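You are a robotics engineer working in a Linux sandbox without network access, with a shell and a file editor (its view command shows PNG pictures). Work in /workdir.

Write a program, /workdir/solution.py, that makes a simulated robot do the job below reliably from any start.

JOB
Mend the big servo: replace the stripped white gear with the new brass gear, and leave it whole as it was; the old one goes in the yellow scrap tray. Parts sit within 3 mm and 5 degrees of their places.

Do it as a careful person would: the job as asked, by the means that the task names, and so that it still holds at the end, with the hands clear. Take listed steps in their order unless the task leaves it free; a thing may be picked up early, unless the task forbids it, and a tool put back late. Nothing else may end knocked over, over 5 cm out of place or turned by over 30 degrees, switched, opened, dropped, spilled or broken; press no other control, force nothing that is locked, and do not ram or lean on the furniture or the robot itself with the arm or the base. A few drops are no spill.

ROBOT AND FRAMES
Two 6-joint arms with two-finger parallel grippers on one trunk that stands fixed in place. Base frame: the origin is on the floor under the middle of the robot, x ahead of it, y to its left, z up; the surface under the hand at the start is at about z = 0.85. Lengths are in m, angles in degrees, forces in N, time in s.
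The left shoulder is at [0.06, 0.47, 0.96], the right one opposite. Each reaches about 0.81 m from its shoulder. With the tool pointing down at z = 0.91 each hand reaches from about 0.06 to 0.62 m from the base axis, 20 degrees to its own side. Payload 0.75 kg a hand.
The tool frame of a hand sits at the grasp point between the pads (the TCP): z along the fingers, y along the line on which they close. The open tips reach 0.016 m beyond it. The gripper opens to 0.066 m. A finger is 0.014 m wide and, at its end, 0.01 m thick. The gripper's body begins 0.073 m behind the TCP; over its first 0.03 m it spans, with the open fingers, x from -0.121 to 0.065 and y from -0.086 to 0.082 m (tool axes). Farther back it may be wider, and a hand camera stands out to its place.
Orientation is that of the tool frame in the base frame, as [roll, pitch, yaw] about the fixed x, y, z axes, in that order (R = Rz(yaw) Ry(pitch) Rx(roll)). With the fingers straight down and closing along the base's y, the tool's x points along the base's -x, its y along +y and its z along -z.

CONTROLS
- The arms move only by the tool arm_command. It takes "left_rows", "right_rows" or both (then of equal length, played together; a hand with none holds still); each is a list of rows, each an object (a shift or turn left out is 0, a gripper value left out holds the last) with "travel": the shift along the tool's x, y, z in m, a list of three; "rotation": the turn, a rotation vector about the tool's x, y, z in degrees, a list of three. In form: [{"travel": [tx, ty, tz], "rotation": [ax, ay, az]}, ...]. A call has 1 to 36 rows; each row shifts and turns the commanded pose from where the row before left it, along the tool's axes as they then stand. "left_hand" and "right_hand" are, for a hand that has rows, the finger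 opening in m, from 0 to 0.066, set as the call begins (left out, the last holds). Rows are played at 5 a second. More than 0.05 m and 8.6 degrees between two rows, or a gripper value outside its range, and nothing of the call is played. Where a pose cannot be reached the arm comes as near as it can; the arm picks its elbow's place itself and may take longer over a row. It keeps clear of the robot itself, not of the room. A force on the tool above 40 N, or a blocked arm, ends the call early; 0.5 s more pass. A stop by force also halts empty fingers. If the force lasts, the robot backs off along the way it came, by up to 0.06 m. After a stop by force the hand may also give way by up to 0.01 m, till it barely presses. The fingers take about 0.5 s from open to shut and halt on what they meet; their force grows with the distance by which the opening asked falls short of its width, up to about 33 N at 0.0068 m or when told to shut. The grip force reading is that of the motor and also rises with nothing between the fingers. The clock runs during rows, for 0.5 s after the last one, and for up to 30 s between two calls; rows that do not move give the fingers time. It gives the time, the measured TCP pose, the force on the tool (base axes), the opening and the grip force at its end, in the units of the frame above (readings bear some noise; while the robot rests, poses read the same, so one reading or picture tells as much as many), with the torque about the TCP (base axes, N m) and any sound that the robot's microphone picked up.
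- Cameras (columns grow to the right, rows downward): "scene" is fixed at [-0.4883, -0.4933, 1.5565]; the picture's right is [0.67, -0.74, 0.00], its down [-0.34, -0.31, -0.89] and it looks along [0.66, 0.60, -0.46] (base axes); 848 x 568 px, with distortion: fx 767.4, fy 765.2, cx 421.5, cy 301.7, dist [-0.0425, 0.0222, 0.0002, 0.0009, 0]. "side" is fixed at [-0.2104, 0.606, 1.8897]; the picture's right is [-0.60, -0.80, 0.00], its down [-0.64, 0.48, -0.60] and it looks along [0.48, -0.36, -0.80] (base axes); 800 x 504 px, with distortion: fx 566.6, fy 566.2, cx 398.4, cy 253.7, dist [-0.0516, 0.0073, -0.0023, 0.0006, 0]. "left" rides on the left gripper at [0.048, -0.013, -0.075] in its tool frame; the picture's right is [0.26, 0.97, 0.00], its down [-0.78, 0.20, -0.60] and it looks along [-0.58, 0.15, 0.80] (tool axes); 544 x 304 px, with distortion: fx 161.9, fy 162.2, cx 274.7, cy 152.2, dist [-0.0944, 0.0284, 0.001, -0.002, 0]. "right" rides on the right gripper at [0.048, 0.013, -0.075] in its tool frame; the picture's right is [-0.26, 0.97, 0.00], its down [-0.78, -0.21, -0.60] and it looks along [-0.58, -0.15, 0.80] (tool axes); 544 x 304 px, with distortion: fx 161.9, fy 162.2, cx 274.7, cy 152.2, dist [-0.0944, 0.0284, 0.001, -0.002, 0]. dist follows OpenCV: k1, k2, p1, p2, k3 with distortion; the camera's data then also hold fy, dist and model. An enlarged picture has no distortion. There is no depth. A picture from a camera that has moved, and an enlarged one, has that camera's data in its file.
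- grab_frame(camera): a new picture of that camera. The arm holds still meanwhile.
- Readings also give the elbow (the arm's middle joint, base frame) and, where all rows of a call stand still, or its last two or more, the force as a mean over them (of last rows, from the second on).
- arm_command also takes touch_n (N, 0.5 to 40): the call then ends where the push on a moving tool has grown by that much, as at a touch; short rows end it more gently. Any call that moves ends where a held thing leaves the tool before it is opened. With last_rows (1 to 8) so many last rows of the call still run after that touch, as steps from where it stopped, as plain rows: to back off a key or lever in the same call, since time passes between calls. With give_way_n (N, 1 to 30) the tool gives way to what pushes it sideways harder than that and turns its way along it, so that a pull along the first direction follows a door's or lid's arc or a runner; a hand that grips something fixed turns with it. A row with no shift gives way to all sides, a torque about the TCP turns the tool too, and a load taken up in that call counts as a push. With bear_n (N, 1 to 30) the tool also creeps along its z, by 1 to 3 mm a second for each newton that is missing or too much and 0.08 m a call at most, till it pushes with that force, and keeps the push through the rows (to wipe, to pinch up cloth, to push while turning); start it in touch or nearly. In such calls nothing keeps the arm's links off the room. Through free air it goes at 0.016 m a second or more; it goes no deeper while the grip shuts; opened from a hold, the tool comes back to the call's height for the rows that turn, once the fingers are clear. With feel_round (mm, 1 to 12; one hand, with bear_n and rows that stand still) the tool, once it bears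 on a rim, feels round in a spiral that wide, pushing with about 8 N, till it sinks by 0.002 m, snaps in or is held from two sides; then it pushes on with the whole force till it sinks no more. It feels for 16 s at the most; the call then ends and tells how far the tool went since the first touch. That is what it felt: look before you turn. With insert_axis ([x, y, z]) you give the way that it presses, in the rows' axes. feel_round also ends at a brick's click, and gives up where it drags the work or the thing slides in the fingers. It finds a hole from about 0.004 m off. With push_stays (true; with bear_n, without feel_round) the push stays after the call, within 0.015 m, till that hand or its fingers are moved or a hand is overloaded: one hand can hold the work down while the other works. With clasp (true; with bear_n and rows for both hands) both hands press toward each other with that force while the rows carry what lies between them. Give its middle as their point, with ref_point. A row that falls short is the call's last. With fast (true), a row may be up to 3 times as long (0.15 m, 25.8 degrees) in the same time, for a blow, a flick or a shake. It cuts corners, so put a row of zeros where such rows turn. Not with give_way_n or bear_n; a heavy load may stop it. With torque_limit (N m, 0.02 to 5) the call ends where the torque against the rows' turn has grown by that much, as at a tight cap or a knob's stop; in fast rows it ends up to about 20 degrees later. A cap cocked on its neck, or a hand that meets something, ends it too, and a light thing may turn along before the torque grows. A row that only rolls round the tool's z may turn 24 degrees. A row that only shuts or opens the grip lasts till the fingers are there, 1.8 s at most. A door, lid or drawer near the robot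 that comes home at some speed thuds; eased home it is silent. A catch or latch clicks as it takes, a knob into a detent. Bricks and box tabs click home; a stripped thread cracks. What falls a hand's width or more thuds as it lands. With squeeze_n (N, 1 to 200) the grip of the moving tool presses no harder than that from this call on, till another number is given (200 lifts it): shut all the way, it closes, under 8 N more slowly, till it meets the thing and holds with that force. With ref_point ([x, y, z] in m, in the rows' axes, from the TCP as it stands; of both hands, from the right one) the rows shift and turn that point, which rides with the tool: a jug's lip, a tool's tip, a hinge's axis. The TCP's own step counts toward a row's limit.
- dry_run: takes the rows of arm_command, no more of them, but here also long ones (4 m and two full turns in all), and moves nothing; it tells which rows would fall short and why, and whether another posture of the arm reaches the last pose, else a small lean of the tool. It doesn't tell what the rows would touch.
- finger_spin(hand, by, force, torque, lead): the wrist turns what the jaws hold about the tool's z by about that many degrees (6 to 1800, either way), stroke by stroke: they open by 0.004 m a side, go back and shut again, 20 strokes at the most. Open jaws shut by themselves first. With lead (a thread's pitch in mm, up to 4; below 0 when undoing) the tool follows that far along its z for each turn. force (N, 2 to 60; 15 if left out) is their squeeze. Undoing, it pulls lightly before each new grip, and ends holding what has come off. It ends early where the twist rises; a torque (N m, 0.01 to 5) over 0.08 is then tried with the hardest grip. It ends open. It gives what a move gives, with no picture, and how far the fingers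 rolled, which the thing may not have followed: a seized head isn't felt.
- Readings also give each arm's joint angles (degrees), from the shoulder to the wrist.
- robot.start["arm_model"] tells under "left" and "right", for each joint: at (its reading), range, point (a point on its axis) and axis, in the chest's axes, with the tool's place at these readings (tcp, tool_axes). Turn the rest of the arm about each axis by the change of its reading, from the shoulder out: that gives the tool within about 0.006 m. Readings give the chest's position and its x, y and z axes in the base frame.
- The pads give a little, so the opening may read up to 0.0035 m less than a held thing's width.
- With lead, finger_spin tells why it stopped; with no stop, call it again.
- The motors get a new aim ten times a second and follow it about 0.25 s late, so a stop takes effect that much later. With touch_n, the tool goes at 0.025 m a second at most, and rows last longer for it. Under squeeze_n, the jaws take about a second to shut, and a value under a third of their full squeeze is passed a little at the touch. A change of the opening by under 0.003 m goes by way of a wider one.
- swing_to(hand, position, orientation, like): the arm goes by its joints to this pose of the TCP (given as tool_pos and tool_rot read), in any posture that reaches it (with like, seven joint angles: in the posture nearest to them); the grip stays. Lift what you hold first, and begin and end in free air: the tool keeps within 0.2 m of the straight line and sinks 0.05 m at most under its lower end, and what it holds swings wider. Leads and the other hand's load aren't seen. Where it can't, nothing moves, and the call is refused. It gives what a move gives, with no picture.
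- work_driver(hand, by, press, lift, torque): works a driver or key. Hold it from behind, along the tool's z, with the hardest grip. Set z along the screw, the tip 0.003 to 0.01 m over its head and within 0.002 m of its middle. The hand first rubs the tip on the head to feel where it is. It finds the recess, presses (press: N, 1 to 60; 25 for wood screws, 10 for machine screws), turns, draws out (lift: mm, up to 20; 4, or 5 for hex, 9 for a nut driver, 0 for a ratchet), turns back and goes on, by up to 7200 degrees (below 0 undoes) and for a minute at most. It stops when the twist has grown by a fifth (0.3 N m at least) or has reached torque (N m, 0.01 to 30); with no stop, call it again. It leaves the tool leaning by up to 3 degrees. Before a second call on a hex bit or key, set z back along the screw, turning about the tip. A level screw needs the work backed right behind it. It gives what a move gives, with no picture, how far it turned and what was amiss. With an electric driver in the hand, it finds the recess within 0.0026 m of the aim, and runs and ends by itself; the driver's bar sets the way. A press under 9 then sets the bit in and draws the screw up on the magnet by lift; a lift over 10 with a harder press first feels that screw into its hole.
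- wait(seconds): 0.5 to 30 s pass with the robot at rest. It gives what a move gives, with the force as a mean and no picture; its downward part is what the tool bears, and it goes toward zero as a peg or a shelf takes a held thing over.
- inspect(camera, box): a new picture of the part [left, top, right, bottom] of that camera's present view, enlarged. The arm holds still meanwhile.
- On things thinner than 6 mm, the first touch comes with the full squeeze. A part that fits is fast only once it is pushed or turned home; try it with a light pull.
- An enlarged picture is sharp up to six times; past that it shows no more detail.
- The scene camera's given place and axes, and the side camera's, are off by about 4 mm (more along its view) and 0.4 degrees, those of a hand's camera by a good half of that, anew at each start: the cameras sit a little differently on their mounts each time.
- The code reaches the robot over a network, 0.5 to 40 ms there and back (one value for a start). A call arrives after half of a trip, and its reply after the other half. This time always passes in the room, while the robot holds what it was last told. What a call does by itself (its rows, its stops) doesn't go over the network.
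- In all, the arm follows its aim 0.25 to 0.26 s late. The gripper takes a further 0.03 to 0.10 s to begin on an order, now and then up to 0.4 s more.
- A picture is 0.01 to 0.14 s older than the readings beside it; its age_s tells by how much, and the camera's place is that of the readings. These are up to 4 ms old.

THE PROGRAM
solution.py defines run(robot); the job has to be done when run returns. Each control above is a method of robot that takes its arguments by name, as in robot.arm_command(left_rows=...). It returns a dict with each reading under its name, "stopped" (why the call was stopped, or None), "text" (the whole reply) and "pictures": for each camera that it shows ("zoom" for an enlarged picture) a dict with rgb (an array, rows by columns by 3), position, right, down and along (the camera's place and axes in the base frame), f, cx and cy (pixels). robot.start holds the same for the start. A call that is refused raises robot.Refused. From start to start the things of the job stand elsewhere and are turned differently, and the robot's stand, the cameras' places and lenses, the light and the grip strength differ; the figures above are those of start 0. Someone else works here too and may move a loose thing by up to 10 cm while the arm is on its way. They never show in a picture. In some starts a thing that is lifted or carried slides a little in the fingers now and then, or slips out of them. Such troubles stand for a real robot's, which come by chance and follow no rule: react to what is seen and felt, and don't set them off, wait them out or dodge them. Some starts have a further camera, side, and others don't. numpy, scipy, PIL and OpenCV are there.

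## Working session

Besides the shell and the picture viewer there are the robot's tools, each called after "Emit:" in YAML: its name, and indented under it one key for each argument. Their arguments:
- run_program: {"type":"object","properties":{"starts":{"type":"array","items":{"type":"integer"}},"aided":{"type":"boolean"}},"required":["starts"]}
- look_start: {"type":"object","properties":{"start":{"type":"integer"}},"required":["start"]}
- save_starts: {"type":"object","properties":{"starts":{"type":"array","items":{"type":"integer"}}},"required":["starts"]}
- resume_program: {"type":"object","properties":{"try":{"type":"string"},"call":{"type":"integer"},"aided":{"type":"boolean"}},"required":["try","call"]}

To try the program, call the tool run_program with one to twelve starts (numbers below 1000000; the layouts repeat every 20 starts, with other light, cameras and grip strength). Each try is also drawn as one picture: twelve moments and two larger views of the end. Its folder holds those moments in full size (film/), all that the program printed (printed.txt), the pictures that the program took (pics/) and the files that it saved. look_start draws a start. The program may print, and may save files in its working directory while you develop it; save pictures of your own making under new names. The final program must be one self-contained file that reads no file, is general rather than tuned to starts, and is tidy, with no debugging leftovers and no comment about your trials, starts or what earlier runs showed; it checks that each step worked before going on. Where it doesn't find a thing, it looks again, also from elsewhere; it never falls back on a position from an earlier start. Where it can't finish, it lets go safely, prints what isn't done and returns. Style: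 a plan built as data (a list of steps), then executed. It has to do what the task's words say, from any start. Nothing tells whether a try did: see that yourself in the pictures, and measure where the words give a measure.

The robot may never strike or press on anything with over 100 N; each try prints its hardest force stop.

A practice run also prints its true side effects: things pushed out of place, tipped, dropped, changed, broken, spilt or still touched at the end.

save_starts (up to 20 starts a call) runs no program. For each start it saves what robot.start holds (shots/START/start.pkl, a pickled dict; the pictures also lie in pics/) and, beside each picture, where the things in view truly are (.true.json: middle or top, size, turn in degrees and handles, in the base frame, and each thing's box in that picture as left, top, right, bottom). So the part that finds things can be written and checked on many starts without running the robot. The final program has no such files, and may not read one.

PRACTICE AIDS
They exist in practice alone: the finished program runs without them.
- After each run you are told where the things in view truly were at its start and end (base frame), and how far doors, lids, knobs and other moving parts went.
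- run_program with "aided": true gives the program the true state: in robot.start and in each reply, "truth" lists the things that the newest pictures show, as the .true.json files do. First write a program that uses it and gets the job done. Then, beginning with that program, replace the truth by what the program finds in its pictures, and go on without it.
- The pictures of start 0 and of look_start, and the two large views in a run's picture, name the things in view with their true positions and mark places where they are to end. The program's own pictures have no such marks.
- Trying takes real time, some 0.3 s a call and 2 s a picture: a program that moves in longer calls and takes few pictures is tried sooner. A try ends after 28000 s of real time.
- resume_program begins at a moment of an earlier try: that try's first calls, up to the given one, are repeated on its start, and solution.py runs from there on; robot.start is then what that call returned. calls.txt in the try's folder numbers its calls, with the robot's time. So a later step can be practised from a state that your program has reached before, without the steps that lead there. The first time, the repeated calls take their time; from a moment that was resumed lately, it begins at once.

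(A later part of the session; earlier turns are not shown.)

```bash
cd /workdir && cat src/h_scene.py src/i_choice.py
```

```text
# ---------------------------------------------------------------- knowing what stands where

class Scene:
    """The servo, the loose things and the hand, as the cameras have shown them."""

    def __init__(self, robot):
        self.robot, self.hand = robot, Hand(robot)
        self.servo = self.bench = None
        self.parts = self.horn, self.cover, self.white, self.brass = servo_parts()
        self.tray = Thing('tray', TRAY, 'yellow', 180)
        self.things = {thing.name: thing for thing in (*self.parts, self.tray)}
        self.horn.where = self.cover.where = self.white.where = 'servo'

    @property
    def held(self):
        return next((part for part in self.parts if part.where == 'hand'), None)

    def servo_shapes(self, but=None):
        """The servo as it now stands. Gears only hide things here, as their teeth may point anywhere."""
        seated = [part for part in self.parts if part.where == 'servo' and part is not but]
        shapes = MOUNT + ([] if self.cover in seated else WORKS) + ([] if self.horn in seated else OUTPUT_SHAFT)
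        for part in seated:
            if part.snaps:
                shapes += [shape.moved(part.seat) for shape in part.shapes if shape.name != 'hole']
            elif self.cover not in seated:
                shapes += [Shape(shape.name, shape.placed(part.seat)) for shape in part.shapes if shape.solid]
        return shapes

    def loose_shapes(self, but=None):
        loose = [thing for thing in self.things.values() if thing.where in ('bench', 'askew') and thing is not but]
        return [pair for thing in loose for pair in standing(thing.shapes, thing.pose)]

    def standing_shapes(self, but=None):
        return standing(self.servo_shapes(but), self.servo) + self.loose_shapes(but)

    def hand_shapes(self):
        part = self.held
        return self.hand.shapes() + (standing(part.shapes, self.hand.pose @ part.in_hand) if part else [])

    def offset(self, part):
        """Where the held part stands against its seat."""
        return (inverse(self.servo @ part.seat) @ self.hand.pose @ part.in_hand)[:3, 3]

    def note(self, thing, T):
        """Notes a loose thing's pose and what it lies on; on the bench, its height is that of the ground there."""
        middle, in_tray = apply(T, thing.middle), False
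        if self.tray.where == 'bench' and thing is not self.tray:
            in_tray = np.all(abs(apply(inverse(self.tray.pose), middle)) < millimetres(37, 47, 35))
        on_top = thing.lowest(T) > self.servo[2, 3] - 28 * MM and length((middle - self.servo[:3, 3])[:2]) < 60 * MM
        thing.where, thing.pose = 'tray' if in_tray else 'askew' if on_top else 'bench', T
        if thing.where == 'bench':
            thing.pose = shifted(T, UP * (self.bench.at(self.bench.ground, middle) - thing.lowest(T)))

    def see_servo(self, within, turn_sd):
        """Looks at the servo and corrects the hand's pose by it; False if it was not made out."""
        hand, shapes = self.hand, self.servo_shapes()
        end = np.sign(apply(inverse(self.servo), hand.eye[:3, 3])[1] + 10 * MM)
        corners = apply(self.servo, np.concatenate([box(36, 0, 56 * end, -44), box(19, -30 * end, 0, 0, 30)]))
        view = hand.look(np.concatenate([corners + within, corners - within]), 3)
        for wider in (1, 2.5):
            found = locate(view, shapes, self.servo, self.hand_shapes() + self.loose_shapes(), within * wider,
                           np.full(3, turn_sd * wider), 0.8 if turn_sd > 0.5 else 0.0)
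            near = apart(found.T, self.servo)[0] < 1.5 * within
            if found.good(0.65 if near else 0.78, 60 if turn_sd > 0.5 else 30):
                hand.correct(found.T, self.servo)
                return True
        return False

    def need_servo(self, within, turn_sd):
        if not self.see_servo(within, turn_sd):
            raise Trouble('the servo was not made out')

    def see(self, thing, T, within, turn_sd=(3, 3, 5)):
        """The thing's pose if it stands about at T, else None."""
        corners = apply(T, thing.corners)
        view = self.hand.look(np.concatenate([corners + within, corners - within]))
        others = (self.hand.shapes() if thing is self.held else self.hand_shapes()) + self.standing_shapes(thing)
        found = thing.locate(view, T, others, within, turn_sd)
        if thing is not self.held and found.good(0.7 * thing.support):
            found = thing.unflipped(view, found, others)
        return found.T if found.good(thing.support) else None

    def see_loose(self, thing, within):
        """Looks at a loose thing again. One that lies on the bench also tells the hand how high it is."""
        T = self.see(thing, thing.pose, within, (2.5, 2.5, 6))
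        if T is None:
            T = self.see(thing, thing.pose, 2.5 * within, (8, 8, 12))
        if T is None:
            thing.where = 'lost'
            raise Trouble(f'the {thing.name} is not where it was last seen')
        self.note(thing, T)
        self.hand.correct(T, thing.pose)

    def see_held(self, part):
        """Notes how the part sits in the fingers; False if it was not made out."""
        if self.hand.arm.opening < EMPTY:
            raise Trouble(f'the {part.name} has left the fingers')
        for within, turn_sd in ((3 * MM, (3, 3, 5)), (8 * MM, (14, 14, 8))):
            T = self.see(part, self.hand.pose @ part.in_hand, within, turn_sd)
            if T is not None:
                part.in_hand = inverse(self.hand.pose) @ T
                return True
        return False

    def see_height(self, part):
        """Looks at the servo and at the part held just over it, and tells the part's height over its seat."""
        self.need_servo(2 * MM, 0.07)
        if not self.see_held(part):
            raise Trouble(f'the {part.name} was not made out in the fingers')
        return self.offset(part)[2]

    def see_in_tray(self, part):
        tray, wide = self.tray.pose, self.hand.look()
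        inside = wide.mask([apply(tray, box(37, -47, 47, 25))]) & ~wide.mask(pieces_of(self.hand.shapes()), 1)
        inside &= colour_mask(wide.rgb, part.colours[0])
        return bool(wide.patches(inside, tray[2, 3] + 12 * MM, 10 * MM, 60 * MM))

    def spot_servo(self, camera, level):
        """The servo's pose from one camera, found by its red horn and blue case; None if it is not seen."""
        def guesses(view, horn):
            poses = [pose(horn, turn('z', yaw)) @ pose(-millimetres(*SHAFT, 40)) for yaw in range(0, 360, 10)]
            masks = [view.mask([apply(T, box(19, -38, 38, 24, -40))]) for T in poses]
            blue = np.array([view.tone('blue')[mask].mean() if mask.any() else -255 for mask in masks])
            peaks = np.flatnonzero((blue >= np.roll(blue, 1)) & (blue >= np.roll(blue, -1)))
            return [(blue[k], poses[k]) for k in sorted(peaks, key=lambda k: -blue[k])[:2]]

        wide, tilt_sd = camera.look(), 2 if camera is self.hand else 0.4
        horns = wide.patches(colour_mask(wide.rgb, 'red'), level - BENCH + 40 * MM, 14 * MM, 45 * MM)
        horns = [horn for horn in horns if horn[0] > 0.1 and length(horn - self.hand.arm.shoulder) < 0.7]
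        for horn in sorted(horns, key=lambda horn: -guesses(wide, horn)[0][0])[:4]:
            near = camera.look(horn + lattice((-60, 60), (-60, 60), (0, -85)))
            for _, T in guesses(near, horn):
                found = locate(near, self.servo_shapes(), T, self.hand.shapes(), 8 * MM, (tilt_sd, tilt_sd, 6), 0.7)
                if found.good(0.65, 60):
                    return pose(found.T[:3, 3], turn('z', yaw_of(found.T)))
        return None

    def recognise(self, thing):
        """Looks from where the hand is for patches of the thing's colour, on the bench and then on the servo."""
        bench, servo, wide = self.bench, self.servo, self.hand.look()
        others = self.hand_shapes() + self.standing_shapes(thing)
        last = (servo if thing.pose is None else thing.pose)[:3, 3]
        searches = [(bench.level, bench.SPAN, [(shape, T) for shape, T in others if shape not in PLATES])]
        if thing in self.parts and thing.pose is not None:
            alike = [(shape, T) for shape, T in others if shape.name in ('finger', 'output gear', 'pinion', 'tray')]
            searches.append((servo[2, 3] + 24 * MM * (self.cover.where == 'servo'), 50 * MM, alike))
        for (level, span, hiding), colour in product(searches, thing.colours):
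            mask = colour_mask(wide.rgb, colour) & ~wide.mask(pieces_of(hiding), 1)
            points = [point for point in wide.patches(mask, level + 10 * MM, 0.3 * thing.size, 2.5 * thing.size)
                      if length((point - servo[:3, 3])[:2]) < span and bench.is_open(point)]
            for point in sorted(points, key=lambda point: length(point - last))[:3]:
                view = self.hand.look(point + lattice((-1, 1), (-1, 1), (-0.5, 0.5)) * thing.size / MM * 0.8)
                T = thing.identify(Patch(view, colour, point, pieces_of(hiding)), level, others)
                if T is not None:
                    self.note(thing, T)
                    return True
        return False


# ---------------------------------------------------------------- choosing the hand's poses

OVER_SERVO = 48 * MM
OVER_BENCH = 35 * MM
HOVER = 45 * MM
SPARE = 16 * MM


def easiest(options, costs, limit=np.inf):
    best = int(np.argmin(costs))
    if costs[best] > limit:
        raise Trouble('there is no room for the hand')
    return options[best]


def lifted(poses, height):
    return np.array([shifted(T, UP * height) for T in poses])


class Planner(Scene):
    """Weighs poses and ways of the hand by the arm's reach and the room that there is."""

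    def cost(self, grips, opening, known, margin=8 * MM):
        grips = np.array(grips)
        return self.hand.stretch(grips) + self.bench.crowding(grips, hand_skin(opening), known, margin)

    def rolling(self, grips):
        return abs(self.hand.arm.roll(grips) - self.hand.arm.roll(self.hand.pose))

    def cost_on_servo(self, part, grips):
        """What these grips, given in the part's frame, would cost at its seat and on the way down to it."""
        seated = self.servo @ part.seat @ np.array(grips)
        return (self.cost(seated, part.width + SPARE, standing(MOUNT, self.servo), 3 * MM)
                + self.hand.stretch(lifted(seated, part.way[0][2])))

    def grip_will_do(self, part):
        """Whether the part can be fitted as it now sits in the fingers."""
        grip = inverse(part.in_hand)
        best, now = self.cost_on_servo(part, [part.grip(), grip])
        distance, angle = apart(grip, part.grip())
        return (now < best + 100 and abs(lean_of(grip) - part.lean) < 25 and distance < 8 * MM and angle < 60
                and abs(self.hand.arm.opening - part.width) < 3 * MM)

    def easiest_goal(self, goals, costs, opening, limit):
        """The number of the easiest of these poses, with the way there counted in."""
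        rolls, totals = np.round(self.hand.arm.roll(goals) / 45), np.full(len(goals), np.inf)
        for k in sorted((np.argmin(np.where(rolls == roll, costs, np.inf)) for roll in set(rolls)), key=costs.item):
            if costs[k] < min(totals.min(), limit):
                totals[k] = costs[k] + min(self.routes(goals[k], opening)[1]) / 10
        return easiest(range(len(goals)), totals, limit)

    def choose_grip(self, part):
        """A grip, in the part's frame, that suits both where it lies and where it is to go."""
        usable, grips = part.grips_at(part.pose)
        headings, leans, shifts, _ = part.options[usable].T
        spins = part.period * np.round(headings / part.period)
        unspun = np.array([pose(rotation=turn('z', -spin)) for spin in spins]) @ grips
        grips = part.pose @ grips
        costs = (self.cost(grips, part.width + SPARE, self.standing_shapes(part)) + (grips[:, 2, 1] / 0.04) ** 2
                 + self.hand.stretch(lifted(grips, HOVER)) + self.rolling(grips) / 40 + 100 * (shifts != 0))
        if part is self.white:
            costs += abs(lean_of(grips) - part.lean) / 2
        else:
            unfit = (self.cost_on_servo(part, unspun) + abs(leans) / 2 + abs(headings - spins) / 2
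                     + 30 * (part is self.horn) * (spins != 0) + 100 * (abs(leans) > 20))
            costs += np.minimum(unfit, 150) + 400 * (part.turns[usable] - part.turns[usable].min())
        for G in part.tried:
            if apart(G, part.pose)[0] < 25 * MM:
                costs += 60 * np.exp(8 * (np.einsum('gij,ij->g', grips[:, :3, :3], G[:3, :3]) - 3))
        best = self.easiest_goal(lifted(grips, HOVER), costs, part.width + SPARE, 1000)
        part.pose = part.pose @ pose(rotation=turn('z', spins[best]))
        return unspun[best]

    def spots(self, part, grip):
        """Bare places beside the servo where the part, so gripped, can be stood and gripped again; their costs."""
        bench, known, opening = self.bench, self.standing_shapes(), part.width + SPARE
        neighbours = [thing.pose for thing in self.things.values() if thing.where == 'bench']
        if part is self.horn and self.cover.where == 'servo':
            neighbours.append(easiest(*self.spots(self.cover, self.cover.grip())))
            known += standing(self.cover.shapes, neighbours[-1])
        rest = part.resting(grip_rotation(0, landing(grip, 10)[1]) @ grip[:3, :3].T, np.zeros(3), BENCH)
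        spots = np.array([self.servo @ pose(millimetres(x, y, 0), R) @ rest
                          for heading in range(0, 360, 30) for R in [turn('z', heading)]
                          for x, y in product(range(-85, 90, 10), range(-130, 110, 10))])
        rim = part.corners[::max(len(part.corners) // 40, 1)]
        bare = bench.at(bench.bare, carried(spots, rim)).min(1)
        fair = (bare > 4 * MM) & (self.hand.stretch(spots @ grip) < 50)
        if not fair.any():
            raise Trouble('there is no bare place on the bench')
        spots, bare = spots[fair], bare[fair]
        grips, places = spots @ grip, spots[:, :3, :3] @ part.middle + spots[:, :3, 3]
        costs = (self.cost(grips, opening, known) + self.hand.stretch(lifted(grips, HOVER)) + self.rolling(grips) / 8
                 + np.min([self.cost(spots @ then, opening, known) for then in part.next_grips(rest)], 0) / 2
                 + np.linalg.norm(places - self.servo[:3, 3], axis=1) / 0.02 + lack(bare, 20 * MM, 4 * MM)
                 + lack(places[:, 0] - bench.front, 50 * MM, 8 * MM) + lack(bench.at(bench.room, places), 0.13, 0.01))
        for T in neighbours:
            costs += lack(np.linalg.norm(places - T[:3, 3], axis=1), 90 * MM, 5 * MM)
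        return spots, costs + lack(gaps(carried(spots, rim), known), 15 * MM, 1.2 * MM)

    def choose_spot(self, part):
        spots, costs = self.spots(part, inverse(part.in_hand))
        goals = lifted(spots, OVER_BENCH) @ inverse(part.in_hand)
        return spots[self.easiest_goal(goals, costs, self.hand.arm.opening, 1000)]

    def choose_drop(self, part):
        """A pose of the hand in which the held part is just over the tray's floor."""
        tray, inward = self.tray.pose, self.hand.arm.bearing(self.tray.pose) + 180
        points = apply(part.in_hand, part.corners[::7])
        options = list(product((0, -10, 10), (0, -15, 15), (7, 12, 17), (0, -25, 25), range(20, 70, 10)))
        grips = []
        for x, y, height, heading, lean in options:
            R = grip_rotation(inward + heading, lean)
            middle = apply(tray, millimetres(x, y, 0)) - R @ points.mean(0)
            grips.append(pose([*middle[:2], tray[2, 3] + TRAY_FLOOR + height * MM - (points @ R[2]).min()], R))
        grips, known = np.array(grips), self.standing_shapes(self.tray) + standing(TRAY_WALLS, tray)
        costs = self.cost(grips, part.width + 10 * MM, known) + self.bench.crowding(grips, points, known, 10 * MM)
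        costs += self.hand.stretch(lifted(grips, HOVER))
        costs += [np.hypot(x, y) / 4 + height + abs(heading) / 10 + lean / 4 for x, y, height, heading, lean in options]
        return easiest(grips, costs, 600)

    def lookouts(self, point):
        """Poses from which the hand's camera sees the bench round that point over the fingertips; their costs."""
        options = list(product(range(105, 256, 15), (10, 20, 30, 40), (0.31, 0.27)))
        eye = apply(inverse(self.hand.pose), self.hand.eye[:3, 3])
        grips = [pose([*point[:2], self.bench.level] - R @ (eye + distance * turn('y', -18)[:, 2]), R)
                 for heading, lean, distance in options for R in [grip_rotation(heading, lean)]]
        costs = self.cost(grips, WIDE_OPEN, self.standing_shapes(), 40 * MM)
        costs += [abs(heading - 180) / 15 + lean / 5 + (0.31 - distance) / 0.01 for heading, lean, distance in options]
        return grips, costs

    def routes(self, goal, opening):
        """Some ways to a pose, and their costs: direct or raised, turning on the way, at an end or drawn in."""
        hand, part, points = self.hand, self.held, hand_skin(opening)
        if part:
            points = np.concatenate([points, apply(part.in_hand, part.corners[::max(len(part.corners) // 30, 1)])])

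        def raised(G):
            lacking = self.servo[2, 3] + OVER_SERVO - apply(G, points)[:, 2].min()
            return [G, shifted(G, UP * lacking)] if lacking > MM else [G]

        routes, costs, known, inward = [], [], self.standing_shapes(), np.array([-0.07, 0, 0.02])
        for start, end in product(raised(hand.pose), raised(goal)):
            here, there = start[:3, 3], end[:3, 3]
            for place in (None, here, there, here + inward, there + inward, here + 2 * inward):
                middle = [] if place is None else [pose(place, start[:3, :3]), pose(place, end[:3, :3])]
                stops = [hand.pose, start, *middle, end, goal]
                legs = [hand.arm.course(A, B) for A, B in zip(stops, stops[1:]) if not np.allclose(A, B)]
                route = np.array([G for leg in legs for G in leg] or [goal])
                over_edge = lack(route[:, 0, 3] - self.bench.front, 30 * MM, 5 * MM) if part else 0
                routes.append(route)
                costs.append(np.sum(hand.stretch(route) + self.bench.crowding(route, points, known, 14 * MM)
                                    + over_edge + 1))
        return routes, costs
```

```bash
cd /workdir && cat src/j_job.py; cat build.sh devtools.py devdrop.py
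```

```text
# ---------------------------------------------------------------- the job

LOOKOUTS = [(0, 110), (70, 0), (0, -30)]
NUDGES = [(0, 0), (0, 0), (0.9, 0), (-0.9, 0), (0, 0.9), (0, -0.9)]
EYE_LEVEL = 80 * MM
PATIENCE = 7
ATTEMPTS = 20


class Job(Planner):
    """The moves of the job."""

    def travel(self, goal, opening=None):
        """Takes the hand to a pose in free air."""
        hand = self.hand
        route = easiest(*self.routes(goal, max(opening or 0, hand.arm.opening)))
        hand.follow(route, **({} if opening is None else {'left_hand': opening}))
        distance, angle = apart(goal, hand.pose)
        if distance > 30 * MM or angle > 10:
            raise Trouble('the hand did not get where it should')

    def rise(self, by, step=0.02):
        self.hand.move(shifted(self.hand.pose, UP * by), step)

    def look_over(self, point):
        self.travel(easiest(*self.lookouts(point), 100), None if self.held else WIDE_OPEN)
        self.see_servo(10 * MM, 2.0)

    def find(self, thing):
        """Finds a loose thing: from here, from over its last place, and then from all round."""
        if self.recognise(thing):
            return
        servo = self.servo[:3, 3]
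        last = servo if thing.pose is None else thing.pose[:3, 3]
        for middle, radius, count in ((last, 0, 1), (last, 0.1, 4), (servo, 0.13, 6), (servo, 0.23, 7), (last, 0, 1)):
            for point in [middle + radius * toward(360 * k / count) for k in range(count)]:
                if point[0] - self.bench.front < self.bench.OPEN_DEPTH and min(self.lookouts(point)[1]) < 100:
                    self.look_over(point)
                    if self.recognise(thing):
                        return
        raise Hopeless(f'the {thing.name} was not found')

    def hover_over(self, part):
        """Brings the open hand over a part, and returns the grip for it."""
        if part.where == 'servo':
            part.pose = self.servo @ part.seat
            self.travel(shifted(part.pose @ part.grip(), UP * HOVER), part.width + SPARE)
            self.need_servo(10 * MM, 2.0)
            return part.grip()
        for looks in range(4):
            try:
                grip = self.choose_grip(part)
            except Trouble:
                part.where = 'lost'
                self.look_over(part.pose[:3, 3])
                raise
            goal = shifted(part.pose @ grip, UP * HOVER)
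            if looks and apart(goal, self.hand.pose)[1] < 15:
                return grip
            self.travel(goal, part.width + SPARE)
            self.see_servo(8 * MM, 2.0)
            self.see_loose(part, 10 * MM)
        raise Trouble(f'no grip was found for the {part.name}')

    def take(self, part):
        """Grips a part where it sits or lies, and lifts it clear."""
        hand, grip = self.hand, self.hover_over(part)
        part.tried.append(part.pose @ grip)
        hand.reach(shifted(part.pose @ grip, UP * 15 * MM), 1.5 * MM)
        for within, closely in ((4 * MM, 0.7 * MM), (2 * MM, 1.0 * MM)):
            if part.where == 'servo':
                self.need_servo(within, 0.3)
            else:
                before = part.pose
                self.see_loose(part, within)
                if apart(before, part.pose)[1] > 45:
                    raise Trouble(f'the {part.name} lies the other way round')
            hand.reach(part.pose @ grip, closely, 6)
        hand.open_to(0, 4)
        if abs(hand.arm.opening - np.ptp(part.corners @ grip[:3, 1]) + 2 * MM) > 4 * MM:
            hand.open_to(part.width + SPARE)
            raise Trouble(f'the fingers missed the {part.name}')
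        part.where, part.in_hand, part.tried = 'hand', inverse(hand.pose) @ part.pose, []
        self.see_held(part)
        self.lift(part)
        self.see_held(part)

    def lift(self, part):
        """Draws the held part clear: along its way in small steps if it is over its seat, else straight up."""
        hand, G, offset = self.hand, self.hand.pose, self.offset(part)
        if length(offset[:2]) < 10 * MM and offset[2] < part.way[0][2] - 5 * MM:
            for by in np.arange(3 * MM, part.way[-1][2] + 2 * MM - offset[2], 3 * MM):
                hand.move(shifted(G, UP * by), learn=0.4)
            for point in part.way[-2::-1]:
                if point[2] > self.offset(part)[2]:
                    hand.move(shifted(G, self.servo[:3, :3] @ (point - offset)), step=0.01)
        else:
            lowest = part.lowest(G @ part.in_hand)
            floor = self.servo[2, 3] + 20 * MM if length(offset[:2]) < 45 * MM else self.bench.level
            if lowest < floor + OVER_BENCH - 5 * MM:
                self.rise(floor + OVER_BENCH - lowest, 0.01)

    def let_go(self, part, where, spare=SPARE):
        """Eases the push, opens the fingers and draws them up."""
        hand = self.hand
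        part.where, part.pose = where, hand.pose @ part.in_hand
        hand.follow([hand.pose], learn=0)
        hand.open_to(part.width + spare)
        self.rise(15 * MM, 5 * MM)
        self.rise(25 * MM)

    def set_down(self, part):
        """Stands the held part on the bench. If the hand's camera will be low, it looks at the servo from higher up."""
        hand, spot = self.hand, self.choose_spot(part)
        hover = shifted(spot, UP * OVER_BENCH) @ inverse(part.in_hand)
        lacking = self.servo[2, 3] + EYE_LEVEL - (hover @ inverse(hand.pose) @ hand.eye)[2, 3]
        if lacking > 10 * MM:
            self.travel(shifted(hover, UP * lacking))
            self.see_servo(15 * MM, 3.0)
        self.travel(hover)
        self.see_servo(6 * MM, 2.0)
        self.see_held(part)
        G = spot @ inverse(part.in_hand)
        with suppress(Blocked):
            hand.reach(shifted(G, UP * 10 * MM), 1.5 * MM)
            hand.move(shifted(G, -UP * 3 * MM), step=4 * MM, learn=0)
        self.let_go(part, 'bench')
        self.see_loose(part, 6 * MM)

    def scrap(self, part):
        """Lays the held part in the tray."""
        hand, tray = self.hand, self.tray
        if tray.where == 'lost':
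            self.find(tray)
        self.travel(shifted(self.choose_drop(part), UP * (HOVER + 15 * MM)))
        self.see_held(part)
        self.see_loose(tray, 15 * MM)
        G = self.choose_drop(part)
        hand.reach(shifted(G, UP * 25 * MM), 3 * MM)
        hand.move(shifted(G, UP * 8 * MM), step=6 * MM)
        hand.move(G, step=4 * MM)
        self.let_go(part, 'lost', 10 * MM)
        if not self.see_in_tray(part):
            raise Trouble(f'the {part.name} was not seen in the tray')
        part.where = 'tray'

    def over_seat(self, part, point):
        """The hand's pose when the held part stands upright at that point over its seat."""
        return self.servo @ shifted(part.seat, point) @ inverse(part.in_hand)

    def put_on(self, part):
        """Lowers the held part onto its seat by sight, and presses it home."""
        if self.grip_will_do(part):
            self.travel(self.over_seat(part, part.way[0]))
            self.need_servo(8 * MM, 2.0)
        if not (self.see_held(part) and self.grip_will_do(part)):
            print(f'The {part.name} cannot be fitted as it is held; setting it down for a new grip.')
            self.set_down(part)
            return
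        for point in part.way[1:-1]:
            self.hand.reach(self.over_seat(part, point), 1.0 * MM)
            self.see_height(part)
        if not any(self.engage(part, millimetres(*nudge, 0)) for nudge in NUDGES):
            raise Trouble(f'the {part.name} did not go onto its pin')
        self.press_home(part)
        self.let_go(part, 'askew')
        self.see_servo(3 * MM, 0.3)
        self.see_loose(part, 3 * MM)
        distance, angle = apart(part.pose, self.servo @ part.seat)
        if distance > 2.5 * MM or tilt_of(part.pose) > 4 or (part.snaps and angle > 5):
            raise Trouble(f'the {part.name} does not sit right')
        part.where = 'servo'

    def engage(self, part, nudge):
        """Lowers the held part over the tip of its pin or shaft; False if it comes to stand on the tip."""
        hand, top = self.hand, part.way[-1] + nudge
        hand.reach(self.over_seat(part, top), 0.4 * MM, 8)
        self.see_height(part)
        hand.reach(self.over_seat(part, top), 0.5 * MM, 8)
        hand.arm.heard.clear()
        height = lowest = self.offset(part)[2]
        sag, stalls = hand.arm.sag.copy(), 0
        while height > part.entry - 4 * MM:
            if stalls == PATIENCE:
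                hand.arm.sag = sag
                return False
            hand.move(self.over_seat(part, nudge + UP * (height - 2 * MM)), learn=0.5)
            height = self.see_height(part)
            lowest, stalls = (height, 0) if height < lowest - 0.5 * MM else (lowest, stalls + 1)
        return True

    def press_home(self, part):
        """Pushes the engaged part straight down till it snaps in or is seen to lie on its seat."""
        hand, G, height = self.hand, self.hand.pose, self.offset(part)[2]
        for depth in np.arange(3 * MM, height + 17 * MM, 2.5 * MM):
            if any('snap' in sound for sound in hand.arm.heard):
                return
            hand.move(shifted(G, -UP * depth), learn=0)
            if depth > height + (11 if part.snaps else 1) * MM and self.see_height(part) < 1.0 * MM:
                return
        raise Trouble(f'the {part.name} did not go down onto its seat')

    def get_clear(self):
        """Draws the hand up from whatever it was at, and notes a part that has left the fingers."""
        hand, part = self.hand, self.held
        if part and hand.arm.opening < EMPTY:
            part.where, part.pose = 'lost', hand.pose @ part.in_hand
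        if self.held:
            self.lift(part)
            return
        near = length(hand.pose[:2, 3] - self.servo[:2, 3]) < 60 * MM
        lacking = (self.servo[2, 3] if near else self.bench.level) + HOVER - hand.pose[2, 3]
        if lacking > 5 * MM:
            self.rise(lacking, 0.01)

    def give_up(self):
        """Puts down what the hand holds, and takes the hand away."""
        if self.servo is None:
            return
        for move in (self.get_clear, lambda: self.held and self.set_down(self.held), self.withdraw):
            try:
                move()
            except Trouble as trouble:
                print(f'Also, {trouble}.')

    # ---- the steps of the plan

    def find_servo(self):
        """Takes the arms out of the cameras' way, and looks for the servo with each camera."""
        hand, other = self.hand, Arm(self.robot, 'right')
        other.follow(other.course(other.tool, pose(other.shoulder + [0.24, 0, 0.2], other.tool[:3, :3])))
        self.rise(max(1.14 - hand.pose[2, 3], 0))
        cameras = [Camera(self.robot, name) for name in ('side', 'scene') if name in self.robot.start['pictures']]
        for x, y in [hand.pose[:2, 3], (0.2, 0.25), (0.2, 0.1), (0.3, 0.1), (0.2, -0.05)]:
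            hand.move(pose([x, y, 1.14], hand.pose[:3, :3]))
            for camera in cameras + [hand]:
                self.servo = self.spot_servo(camera, 0.85)
                if self.servo is not None:
                    self.bench = Bench(self.servo)
                    return
        raise Trouble('the servo was not found')

    def survey(self):
        """Measures the fingers, maps the bench, and finds the tray and the new gear."""
        hand, finger_views, bench_views = self.hand, [], []
        for x, y in LOOKOUTS:
            self.look_over(self.servo[:3, 3] + millimetres(x, y, 0))
            bench_views.append(hand.look())
            finger_views.append(hand.look_at_fingers())
        hand.calibrate(finger_views)
        for view in bench_views:
            self.bench.note(view, hand.shapes(view.place) + self.standing_shapes())
        self.find(self.tray)
        self.find(self.brass)

    def shift(self, name, destination):
        """Takes a part to the bench, the tray or its seat on the servo."""
        part = self.things[name]
        deliver = {'bench': self.set_down, 'tray': self.scrap, 'servo': self.put_on}[destination]
        for _ in range(ATTEMPTS):
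            try:
                self.get_clear()
                if part.where == 'lost':
                    self.find(part)
                if part.where not in (destination, 'hand'):
                    self.take(part)
                if part.where == 'hand':
                    deliver(part)
            except Hopeless:
                raise
            except Trouble as trouble:
                print(f'Trying again: {trouble}.')
            if part.where == destination:
                return
        raise Trouble(f'the {name} could not be brought to the {destination}')

    def withdraw(self):
        self.travel(easiest(*self.lookouts(self.servo[:3, 3])))


PLAN = [
    ('find the servo', Job.find_servo, ()),
    ('look over the bench', Job.survey, ()),
    ('take the horn off', Job.shift, ('horn', 'bench')),
    ('take the cover off', Job.shift, ('cover', 'bench')),
    ('put the white gear in the scrap tray', Job.shift, ('white gear', 'tray')),
    ('fit the brass gear', Job.shift, ('brass gear', 'servo')),
    ('put the cover back', Job.shift, ('cover', 'servo')),
    ('put the horn back', Job.shift, ('horn', 'servo')),
    ('take the hand away', Job.withdraw, ()),
]


def run(robot):
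    job = Job(robot)
    for number, (_, step, arguments) in enumerate(PLAN):
        try:
            step(job, *arguments)
        except (Trouble, robot.Refused) as trouble:
            print(f'Stopped: {trouble}. Not done: {"; ".join(text for text, _, _ in PLAN[number:])}.')
            job.give_up()
            return
    print('The servo is mended.')
#!/bin/sh
# usage: build.sh [extra dev files]
cd /workdir && cat src/*.py "$@" > solution.py


import pickle as _pickle, functools as _ft, traceback as _tb
np.set_printoptions(precision=1,suppress=True,linewidth=200,sign=' ',floatmode='fixed')
_n=[0]; _log=open("log.txt","a"); _J=[None]; _depth=[0]
def desc(T): return f"{T[:3,3]*1000} {np.degrees(to_rotvec(T[:3,:3]))}"
def say(*a): print(' '*_depth[0],*a,file=_log,flush=True)
def rel(T): return inverse(_J[0].servo)@T if _J[0].servo is not None else T
def hdesc(G):
    G=rel(G); h=np.degrees(np.arctan2(G[0,1],-G[1,1])); return f"{G[:3,3]*1000} h{h:.0f} l{np.degrees(np.arctan2(G[2,0],-G[2,2])):.0f}"
_locate=locate; _views=[None,0]
def locate(view,shapes,T,others,within,turn_sd=(5,5,5),enough=0.9):
    found=_locate(view,shapes,T,others,within,np.array(turn_sd),enough); _n[0]+=1
    pack=lambda s:(s.name,s.pieces,s.tone,s.weight); tag=shapes[0].name if shapes[0].name!='wheel' else shapes[0].tone
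    if tag=='block': tag='servo'
    rgb=None if _views[0] is view else cv2.imencode('.png',view.rgb.astype(np.uint8))[1]; _views[0]=view
    with open('fits.pkl','ab') as f:
        _pickle.dump(dict(n=_n[0],tag=tag,png=rgb,f=view.f,centre=view.centre,place=view.place,shapes=[pack(s) for s in shapes],prior=T,others=[(pack(s),U) for s,U in others],T=found.T,support=found.support,count=found.count,holes=found.holes,within=within,turn_sd=turn_sd),f)
    say(f'#{_n[0]} {tag} {found.support:.2f} n{found.count} h{found.holes} d',desc(inverse(T)@found.T),'' if tag=='servo' else 'at '+desc(rel(found.T)))
    return found
_easiest=easiest
def easiest(options,costs,limit=np.inf):
    say(f'easiest {np.min(costs):.0f} #{np.argmin(costs)}/{len(costs)}'); return _easiest(options,costs,limit)
def _wrap(name):
    f=getattr(Job,name)
    @_ft.wraps(f)
    def g(self,*a,**k):
        _J[0]=self; arm=self.hand.arm
        say(f'> {name}',*[getattr(x,'name',hdesc(x) if getattr(x,'shape',0)==(4,4) else x) for x in a],f"t={arm.reply['t']:.0f}"); _depth[0]+=1
        try: r=f(self,*a,**k)
        except Trouble as e: say('TROUBLE',e); raise
        finally: _depth[0]-=1
        if getattr(r,'shape',0)==(4,4): say('=',hdesc(r) if name=='choose_drop' else desc(r if name=='choose_grip' else rel(r)))
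        return r
    setattr(Job,name,g)
for _m in 'spot_servo recognise find choose_grip choose_spot choose_drop travel look_over take lift let_go set_down scrap put_on engage press_home give_up turn_over find_servo survey shift withdraw'.split():
    if hasattr(Job,_m): _wrap(_m)
PLAN=[(t,getattr(Job,s.__name__),a) for t,s,a in PLAN]
_held=Job.see_held
def _sh(self,part):
    try: return _held(self,part)
    finally: say('@held',part.name,f'w{self.hand.arm.opening*1000:.1f}','grip',desc(inverse(part.grip())@inverse(part.in_hand)),'off',desc(inverse(self.servo@part.seat)@self.hand.pose@part.in_hand),'F',self.hand.arm.reply['left_wrist_force'])
Job.see_held=_sh
_push=Arm.push
def _st(self,sag):
    r=_push(self,sag)
    if r>10: say(f'push {r:.1f}')
    return r
Arm.push=_st
_follow=Arm.follow
def _fo(self,poses,learn=0.6,**k):
    z0=self.tool[2,3]
    _follow(self,poses,learn,**k)
    if self.side=='left': say('~ miss',(self.tool[:3,3]-poses[-1][:3,3])*1000,f'dz{(poses[-1][2,3]-z0)*1000:.0f} sag',np.degrees(self.sag),'w',self.ways,'F',self.reply['left_wrist_force'])
Arm.follow=_fo
_note=Arm.note
def _nt(self,reply):
    for line in reply['text'].split('\n'):
        if line.startswith('heard'): say('HEARD',line)
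    if reply.get('stopped'): say('STOPPED',reply['stopped'])
    return _note(self,reply)
Arm.note=_nt
_seen={}
def _truth(reply):
    for t in reply.get('truth') or []:
        if 'centre' not in t: continue
        c=np.array(t['centre']); key=(c,t.get('tilt',0))
        if t['name']=='black gear cover' and 'origin' not in _seen: _seen['origin']=c-[0,0,.012]
        held=_J[0] and _J[0].held and _J[0].held.name in t['name']
        old=_seen.get(t['name'])
        if not held and 'origin' in _seen and (old is None or length(old[0]-c)>.0015 or abs(old[1]-key[1])>4):
            _seen[t['name']]=key; say('TRUE',t['name'],(c-_seen['origin'])*1000,'yaw',t.get('yaw'),'tilt',t.get('tilt'))
class _Robot:
    def __init__(s,r): s.r=r; _truth(r.start)
    def __getattr__(s,k): return getattr(s.r,k)
    def inspect(s,**k):
        reply=s.r.inspect(**k); _truth(reply); return reply
_run=run
def run(robot):
    try: _run(_Robot(robot))
    except Exception: say(_tb.format_exc()); print(_tb.format_exc()[-600:])
    if _J[0] is not None and _J[0].bench is not None: _pickle.dump(dict(bench=_J[0].bench.__dict__,servo=_J[0].servo),open('bench.pkl','wb'))


# dev only: lets go of carried parts at random moments, to practise the recovery
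_travel=Job.travel; _rng=[None]; _dropped={}; _dest=[None]; P_DROP={'brass gear':1.0,'horn':0.08,'white gear':0.08,'cover':0.05}
_shift=Job.shift
def _sf(self,name,dest):
    _dest[0]=(name,dest); return _shift(self,name,dest)
PLAN=[(t,_sf if s is _shift else s,a) for t,s,a in PLAN]
def _tr(self,goal,opening=None):
    if _rng[0] is None: _rng[0]=np.random.default_rng(int(self.robot.start['pictures']['scene']['rgb'].sum())%100000)
    if self.held and _dest[0] not in _dropped:
        _dropped[_dest[0]]=True
        if _rng[0].random()<P_DROP[self.held.name]:
            hand=self.hand; route=easiest(*self.routes(goal,hand.arm.opening)); k=int(np.clip(_rng[0].uniform(0,.9),0,1)*len(route))
            if k: hand.follow(route[:k])
            say('DROP',self.held.name,k,len(route),hdesc(hand.pose)); print('DROP',self.held.name,k,len(route))
            hand.open_to(hand.arm.opening+0.008,3); hand.open_to(0,4)
            raise Trouble('dev drop')
    return _travel(self,goal,opening)
Job.travel=_tr
```

```bash
cd /workdir && cat cl.sh; ls runs | tail -30; ./cl.sh 033_start180 DROP 10; echo ------; ./cl.sh 033_start192 DROP 10
```

```text
#!/bin/sh
# usage: cl.sh RUN PATTERN N [nth] : condensed log (best fit of each run of fits of one tag only)
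python3 - "$@" <<'P'
import sys,re
run,pat,N=sys.argv[1:4]; nth=int(sys.argv[4]) if len(sys.argv)>4 else 1
L=open(f'/workdir/runs/{run}/log.txt').read().split('\n')
i=[k for k,l in enumerate(L) if re.search(pat,l)][nth-1]
out=[];grp=[]
def flush():
    if grp:
        b=max(grp,key=lambda l:float(l.split()[2])*int(l.split()[3][1:])); w=b.split(' at ')
        out.append((' '.join(b.split()[:5])+' at '+w[1] if len(w)>1 else b)+(f' x{len(grp)} last{grp[-1].split()[0]} {grp[-1].split()[2]}' if len(grp)>3 else '')); grp.clear()
for l in L[i:]:
    l=re.sub(r'\s+',' ',l).strip().replace('[ ','[')
    if l.startswith('~') or l.startswith('= ') or not l: continue
    if l.startswith('#'):
        if grp and grp[-1].split()[1]!=l.split()[1]: flush()
        grp.append(l); continue
    flush()
    if l.startswith('easiest') and out: out[-1]+=' e'+l.split()[1]; continue
    out.append(l.replace('@held ','@').split(' F [')[0])
    if len(out)>=int(N): break
print('==',run); print('\n'.join(o[:130] for o in out))
P
031_start164
031_start165
031_start166
031_start167
031_start168
031_start169
031_start170
031_start171
032_start165
032_start171
032_start172
032_start173
032_start174
032_start175
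032_start176
032_start177
032_start178
032_start179
032_start189
032_start193
033_start180
033_start181
033_start183
033_start184
033_start186
033_start187
033_start188
033_start190
033_start191
033_start192
== 033_start180
DROP brass gear 14 21 [-30.6 20.5 55.2] h117 l-21
HEARD heard: thud, thud
TROUBLE dev drop
> find brass gear t=172
> recognise brass gear t=172
TRUE new brass gear [-188.0 54.0 -887.0] yaw -65.0 tilt 90
> look_over [0.3 0.2 0.9] t=172 e2
> travel [-117.5 33.8 140.4] h-180 l-10 0.066 t=172 e14
#46 servo 0.90 n189 h0 d [-9.3 -6.9 -6.2] [-0.3 0.6 -1.1]
> recognise brass gear t=176
------
== 033_start192
DROP brass gear 17 28 [-0.5 5.7 54.3] h135 l-20
HEARD heard: thud
HEARD heard: thud
TROUBLE dev drop
> find brass gear t=204
> recognise brass gear t=204
TRUE new brass gear [108.0 87.0 -892.0] yaw -51.0 tilt 180
> look_over [0.4 0.1 0.9] t=204 e2
> travel [-88.2 20.8 142.5] h-180 l-10 0.066 t=204 e9
#48 servo 0.89 n257 h0 d [-4.3 -0.7 -1.3] [1.1 -0.6 -1.4]
> recognise brass gear t=207
```

```bash
cd /workdir && for d in runs/033_*; do echo == $d; grep -h "DROP" $d/log.txt; cat $d/printed.txt | head -12; done
```

```text
== runs/033_start180
   DROP brass gear 14 21 [-30.6  20.5  55.2] h117 l-21
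DROP brass gear 14 21
Trying again: dev drop.
Stopped: the brass gear was not found. Not done: fit the brass gear; put the cover back; put the horn back; take the hand away.
== runs/033_start181
   DROP brass gear 8 10 [ 10.3 -31.5  56.3] h88 l-20
DROP brass gear 8 10
Trying again: dev drop.
The brass gear cannot be fitted as it is held; setting it down for a new grip.
The brass gear cannot be fitted as it is held; setting it down for a new grip.
The servo is mended.
== runs/033_start183
   DROP horn 20 24 [-69.3 -11.5  49.4] h-180 l10
DROP horn 20 24
Trying again: dev drop.
Trying again: the left arm stopped: stopped in row 9 (left hand): the held thing left the tool; the commanded pose is now the measured one.
Trying again: something is in the way of the hand.
Trying again: something is in the way of the hand.
The servo is mended.
== runs/033_start184
   DROP brass gear 12 23 [ 54.8 -60.9  54.4] h126 l-29
DROP brass gear 12 23
Trying again: dev drop.
Trying again: something is in the way of the hand.
The servo is mended.
== runs/033_start186
   DROP brass gear 26 39 [ 23.7  36.8  35.2] h151 l-30
   DROP horn 2 10 [-67.5 -96.8  17.5] h-90 l10
DROP brass gear 26 39
Trying again: dev drop.
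The brass gear cannot be fitted as it is held; setting it down for a new grip.
Trying again: something is in the way of the hand.
The brass gear cannot be fitted as it is held; setting it down for a new grip.
DROP horn 2 10
Trying again: dev drop.
The servo is mended.
== runs/033_start187
   DROP brass gear 21 32 [-1.1  5.9 53.9] h143 l-20
   DROP cover 5 13 [-68.1  14.5  81.3] h-73 l9
DROP brass gear 21 32
Trying again: dev drop.
DROP cover 5 13
Trying again: dev drop.
The cover cannot be fitted as it is held; setting it down for a new grip.
The servo is mended.
== runs/033_start188
   DROP brass gear 3 10 [-78.7 -70.4  35.6] h77 l-19
DROP brass gear 3 10
Trying again: dev drop.
The servo is mended.
== runs/033_start190
   DROP brass gear 2 24 [  51.1 -121.4   -8.2] h122 l-18
DROP brass gear 2 24
Trying again: dev drop.
The servo is mended.
== runs/033_start191
   DROP brass gear 2 28 [79.1 71.3 -6.9] h-151 l-20
DROP brass gear 2 28
Trying again: dev drop.
The servo is mended.
== runs/033_start192
   DROP brass gear 17 28 [-0.5  5.7 54.3] h135 l-20
DROP brass gear 17 28
Trying again: dev drop.
Stopped: the brass gear was not found. Not done: fit the brass gear; put the cover back; put the horn back; take the hand away.
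```

```bash
cd /workdir && ./cl.sh 033_start184 DROP 45; grep -n "in the way" runs/033_start18[346]/log.txt
```

```text
== 033_start184
DROP brass gear 12 23 [54.8 -60.9 54.4] h126 l-29
TROUBLE dev drop
> find brass gear t=182
> recognise brass gear t=182
TRUE new brass gear [54.0 -64.0 -42.0] yaw -18.0 tilt 0
#50 brass 0.89 n195 h16 at [53.2 -60.3 -49.0] [-0.2 0.6 35.8]
> take brass gear t=182
> choose_grip brass gear t=182 e4
> travel [54.3 -61.6 2.4] h126 l-20 0.0415 t=182 e3
#51 servo 0.98 n254 h0 d [-0.8 4.4 0.4] [-0.7 0.8 -0.6]
#52 brass 0.92 n243 h20 at [55.0 -63.6 -49.8] [0.3 -0.6 36.6]
> choose_grip brass gear t=184 e0
#53 brass 0.94 n319 h25 at [55.5 -63.6 -49.4] [0.4 -0.7 36.8]
push 16.8
push 25.3
TROUBLE something is in the way of the hand
> take brass gear t=195
> choose_grip brass gear t=195 e14
> travel [54.5 -63.5 2.2] h-5 l-9 0.0415 t=195 e37
#54 servo 0.96 n141 h0 d [-6.0 -5.4 -0.9] [0.3 -0.0 -0.2]
#57 brass 0.75 n215 h22 at [54.9 -64.0 -47.6] [-1.1 0.6 -96.4]
> choose_grip brass gear t=206 e10
#60 brass 0.85 n329 h26 at [54.0 -63.7 -50.0] [-0.2 -0.7 -95.2] x4 last#61 0.89
@brass gear w25.4 grip [1.0 -0.5 0.2] [0.7 20.5 0.1] off [53.8 -66.3 -50.0] [-1.2 -0.8 -95.1]
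> lift brass gear t=223
#62 brass 0.96 n305 h28 at [54.3 -65.7 -14.1] [-0.5 -1.2 -95.1]
@brass gear w25.4 grip [0.8 -0.4 1.0] [0.4 19.7 0.2] off [54.3 -66.8 -14.4] [-0.5 -1.2 -95.1]
> put_on brass gear t=225
> travel [-0.4 4.8 54.4] h90 l-0 None t=225 e20
#63 servo 0.99 n236 h0 d [3.9 1.5 -0.2] [0.1 -0.3 0.1]
#64 brass 0.90 n300 h23 at [-3.6 1.8 50.5] [-0.4 0.2 -0.5]
@brass gear w25.4 grip [0.8 -0.4 0.9] [0.3 19.6 0.2] off [-3.6 0.7 50.2] [-0.4 0.2 -0.5]
#65 servo 0.97 n225 h0 d [0.0 0.1 -0.0] [0.0 0.0 0.0]
#66 brass 0.94 n315 h31 at [0.0 5.7 27.6] [0.1 -0.2 0.1]
@brass gear w25.4 grip [0.8 -0.4 0.9] [0.3 19.5 0.3] off [0.0 4.6 27.3] [0.1 -0.2 0.1]
#67 servo 0.98 n234 h0 d [0.2 0.0 -0.1] [0.0 0.0 0.0]
#68 brass 0.93 n310 h31 at [-0.0 5.0 23.1] [-0.2 0.0 -0.2]
@brass gear w25.4 grip [0.8 -0.4 0.9] [0.3 19.5 0.3] off [-0.0 3.9 22.8] [-0.2 0.0 -0.2]
> engage brass gear [0.0 0.0 0.0] t=237
#69 servo 0.97 n239 h0 d [0.1 0.2 0.2] [0.0 0.0 0.0]
#70 brass 0.93 n308 h31 at [-0.0 0.4 20.8] [-0.2 0.2 0.3]
@brass gear w25.4 grip [0.8 -0.4 0.9] [0.3 19.5 0.4] off [-0.0 -0.7 20.5] [-0.2 0.2 0.3]
#71 servo 0.98 n240 h0 d [0.0 -0.2 -0.2] [0.0 0.0 0.0]
#72 brass 0.92 n305 h31 at [0.6 0.0 20.6] [-0.2 -0.2 0.0]
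@brass gear w25.4 grip [0.8 -0.4 0.9] [0.4 19.5 0.4] off [0.6 -1.1 20.3] [-0.2 -0.2 0.0]
runs/033_start183/log.txt:258:   TROUBLE something is in the way of the hand
runs/033_start183/log.txt:284:   TROUBLE something is in the way of the hand
runs/033_start184/log.txt:261:   TROUBLE something is in the way of the hand
runs/033_start186/log.txt:312:   TROUBLE something is in the way of the hand
```

```bash
cd /workdir && grep -n "TRUE" runs/033_start181/log.txt | head -40; cat summ.py; cat off.py
```

```text
1: TRUE black gear cover [  0.0   0.0  12.0] yaw -90.0 tilt 0
2: TRUE red servo horn [  0.0 -19.0  34.0] yaw -90.0 tilt 0
3: TRUE yellow scrap tray [ -10.0 -230.0  -38.0] yaw -90.0 tilt 0
4: TRUE aa battery [  65.0 -420.0  -43.0] yaw -77.0 tilt 0
5: TRUE wire cutters [248.0 -28.0 -45.0] yaw -21.0 tilt 0
6: TRUE wire cutters handle [247.0   4.0 -44.0] yaw None tilt None
7: TRUE big servo leaflet [  30.0  382.0   83.0] yaw -89.0 tilt 0
8: TRUE camera tripod [400.0 -18.0 215.0] yaw -39.0 tilt 0
13:   TRUE new brass gear [  36.0 -102.0  -42.0] yaw -106.0 tilt 0
95:   TRUE servo connector [436.0  31.0 -48.0] yaw 9.0 tilt 0
126:   TRUE red servo horn [-83.0 -11.0 -42.0] yaw -90.0 tilt 0
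153:   TRUE stripped white gear [ 0.0  1.0  8.0] yaw -90.0 tilt 0
172:   TRUE black gear cover [ -42.0 -131.0  -38.0] yaw -90.0 tilt 0
211:   TRUE plywood sheet [ 358.0 -374.0  -49.0] yaw -74.0 tilt 0
227:   TRUE stripped white gear [ -10.0 -233.0  -38.0] yaw -94.0 tilt 0
263:    TRUE new brass gear [118.0 -55.0 -42.0] yaw -50.0 tilt 180
280:   TRUE big servo leaflet [  31.0  386.0   83.0] yaw -89.0 tilt 0
316:    TRUE new brass gear [-67.0  74.0 -37.0] yaw 57.0 tilt 90
381:    TRUE new brass gear [  34.0 -119.0  -42.0] yaw -47.0 tilt 0
475:   TRUE new brass gear [ 0.0  1.0  8.0] yaw -138.0 tilt 0
576:   TRUE black gear cover [  0.0   0.0  12.0] yaw -90.0 tilt 0
669:   TRUE red servo horn [  0.0 -19.0  34.0] yaw -90.0 tilt 0
import sys,glob,re
for d in sorted(glob.glob(f'/workdir/runs/{sys.argv[1]}_*'),key=lambda d:int(d.split('start')[1])):
    try: L=open(d+'/log.txt').read().split('\n')
    except OSError: continue
    rc=[int(L[i+1].split()[1]) for i,l in enumerate(L) if '> travel' in l and 'easiest' in L[i+1]]
    t=re.findall(r't=(\d+)','\n'.join(L))[-1]
    P=[l for l in open(d+'/printed.txt').read().split('\n') if l.strip()]
    push=max([float(l.split()[1]) for l in L if l.strip().startswith('push')]+[0])
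    print(d.split('start')[1],f't{t} route{max(rc)} push{push:.0f}',' | '.join(p.replace('Trying again: ','')[:60] for p in P)[:260])
from vis import *
class R:
    def __init__(s,n): s.start=pickle.load(open(f'/workdir/shots/{n%20}/start.pkl','rb'))
NOVIEW=View(dict(rgb=np.full((4,4,3),100,np.uint8),f=100.,cx=-1e7,cy=-1e7,position=np.zeros(3),right=[1,0,0],down=[0,1,0],along=[0,0,1]))
def job_of(run,n):
    J=Job(R(n)); d=pickle.load(open(f'/workdir/runs/{run}/bench.pkl','rb')); J.servo=d['servo']; J.bench=Bench(J.servo); J.bench.__dict__.update(d['bench']); b=J.bench; b.note(NOVIEW,[]); return J
def put(J,thing,x,y,yaw=0,tilt=0):
    thing.where='bench'; thing.pose=thing.resting(turn('z',yaw)@turn('y',tilt),apply(J.servo,millimetres(x,y,0)),J.bench.level)
def bench_im(J,k=5):
    b=J.bench; im=np.zeros((*b.wood.shape,3),np.uint8); im[b.wood]=(150,120,70); im[b.other]=(90,90,160); im[b.room<0]=(220,60,60)
    im=cv2.resize(im,None,fx=k,fy=k,interpolation=0)
    P=lambda p:np.round(((p[...,:2]-b.corner)/b.CELL+.5)[...,::-1]*k).astype(np.int32)
    for s,T in J.standing_shapes():
        cv2.polylines(im,[cv2.convexHull(P(np.concatenate(s.placed(T))))],True,(255,255,255))
    return im,P
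```

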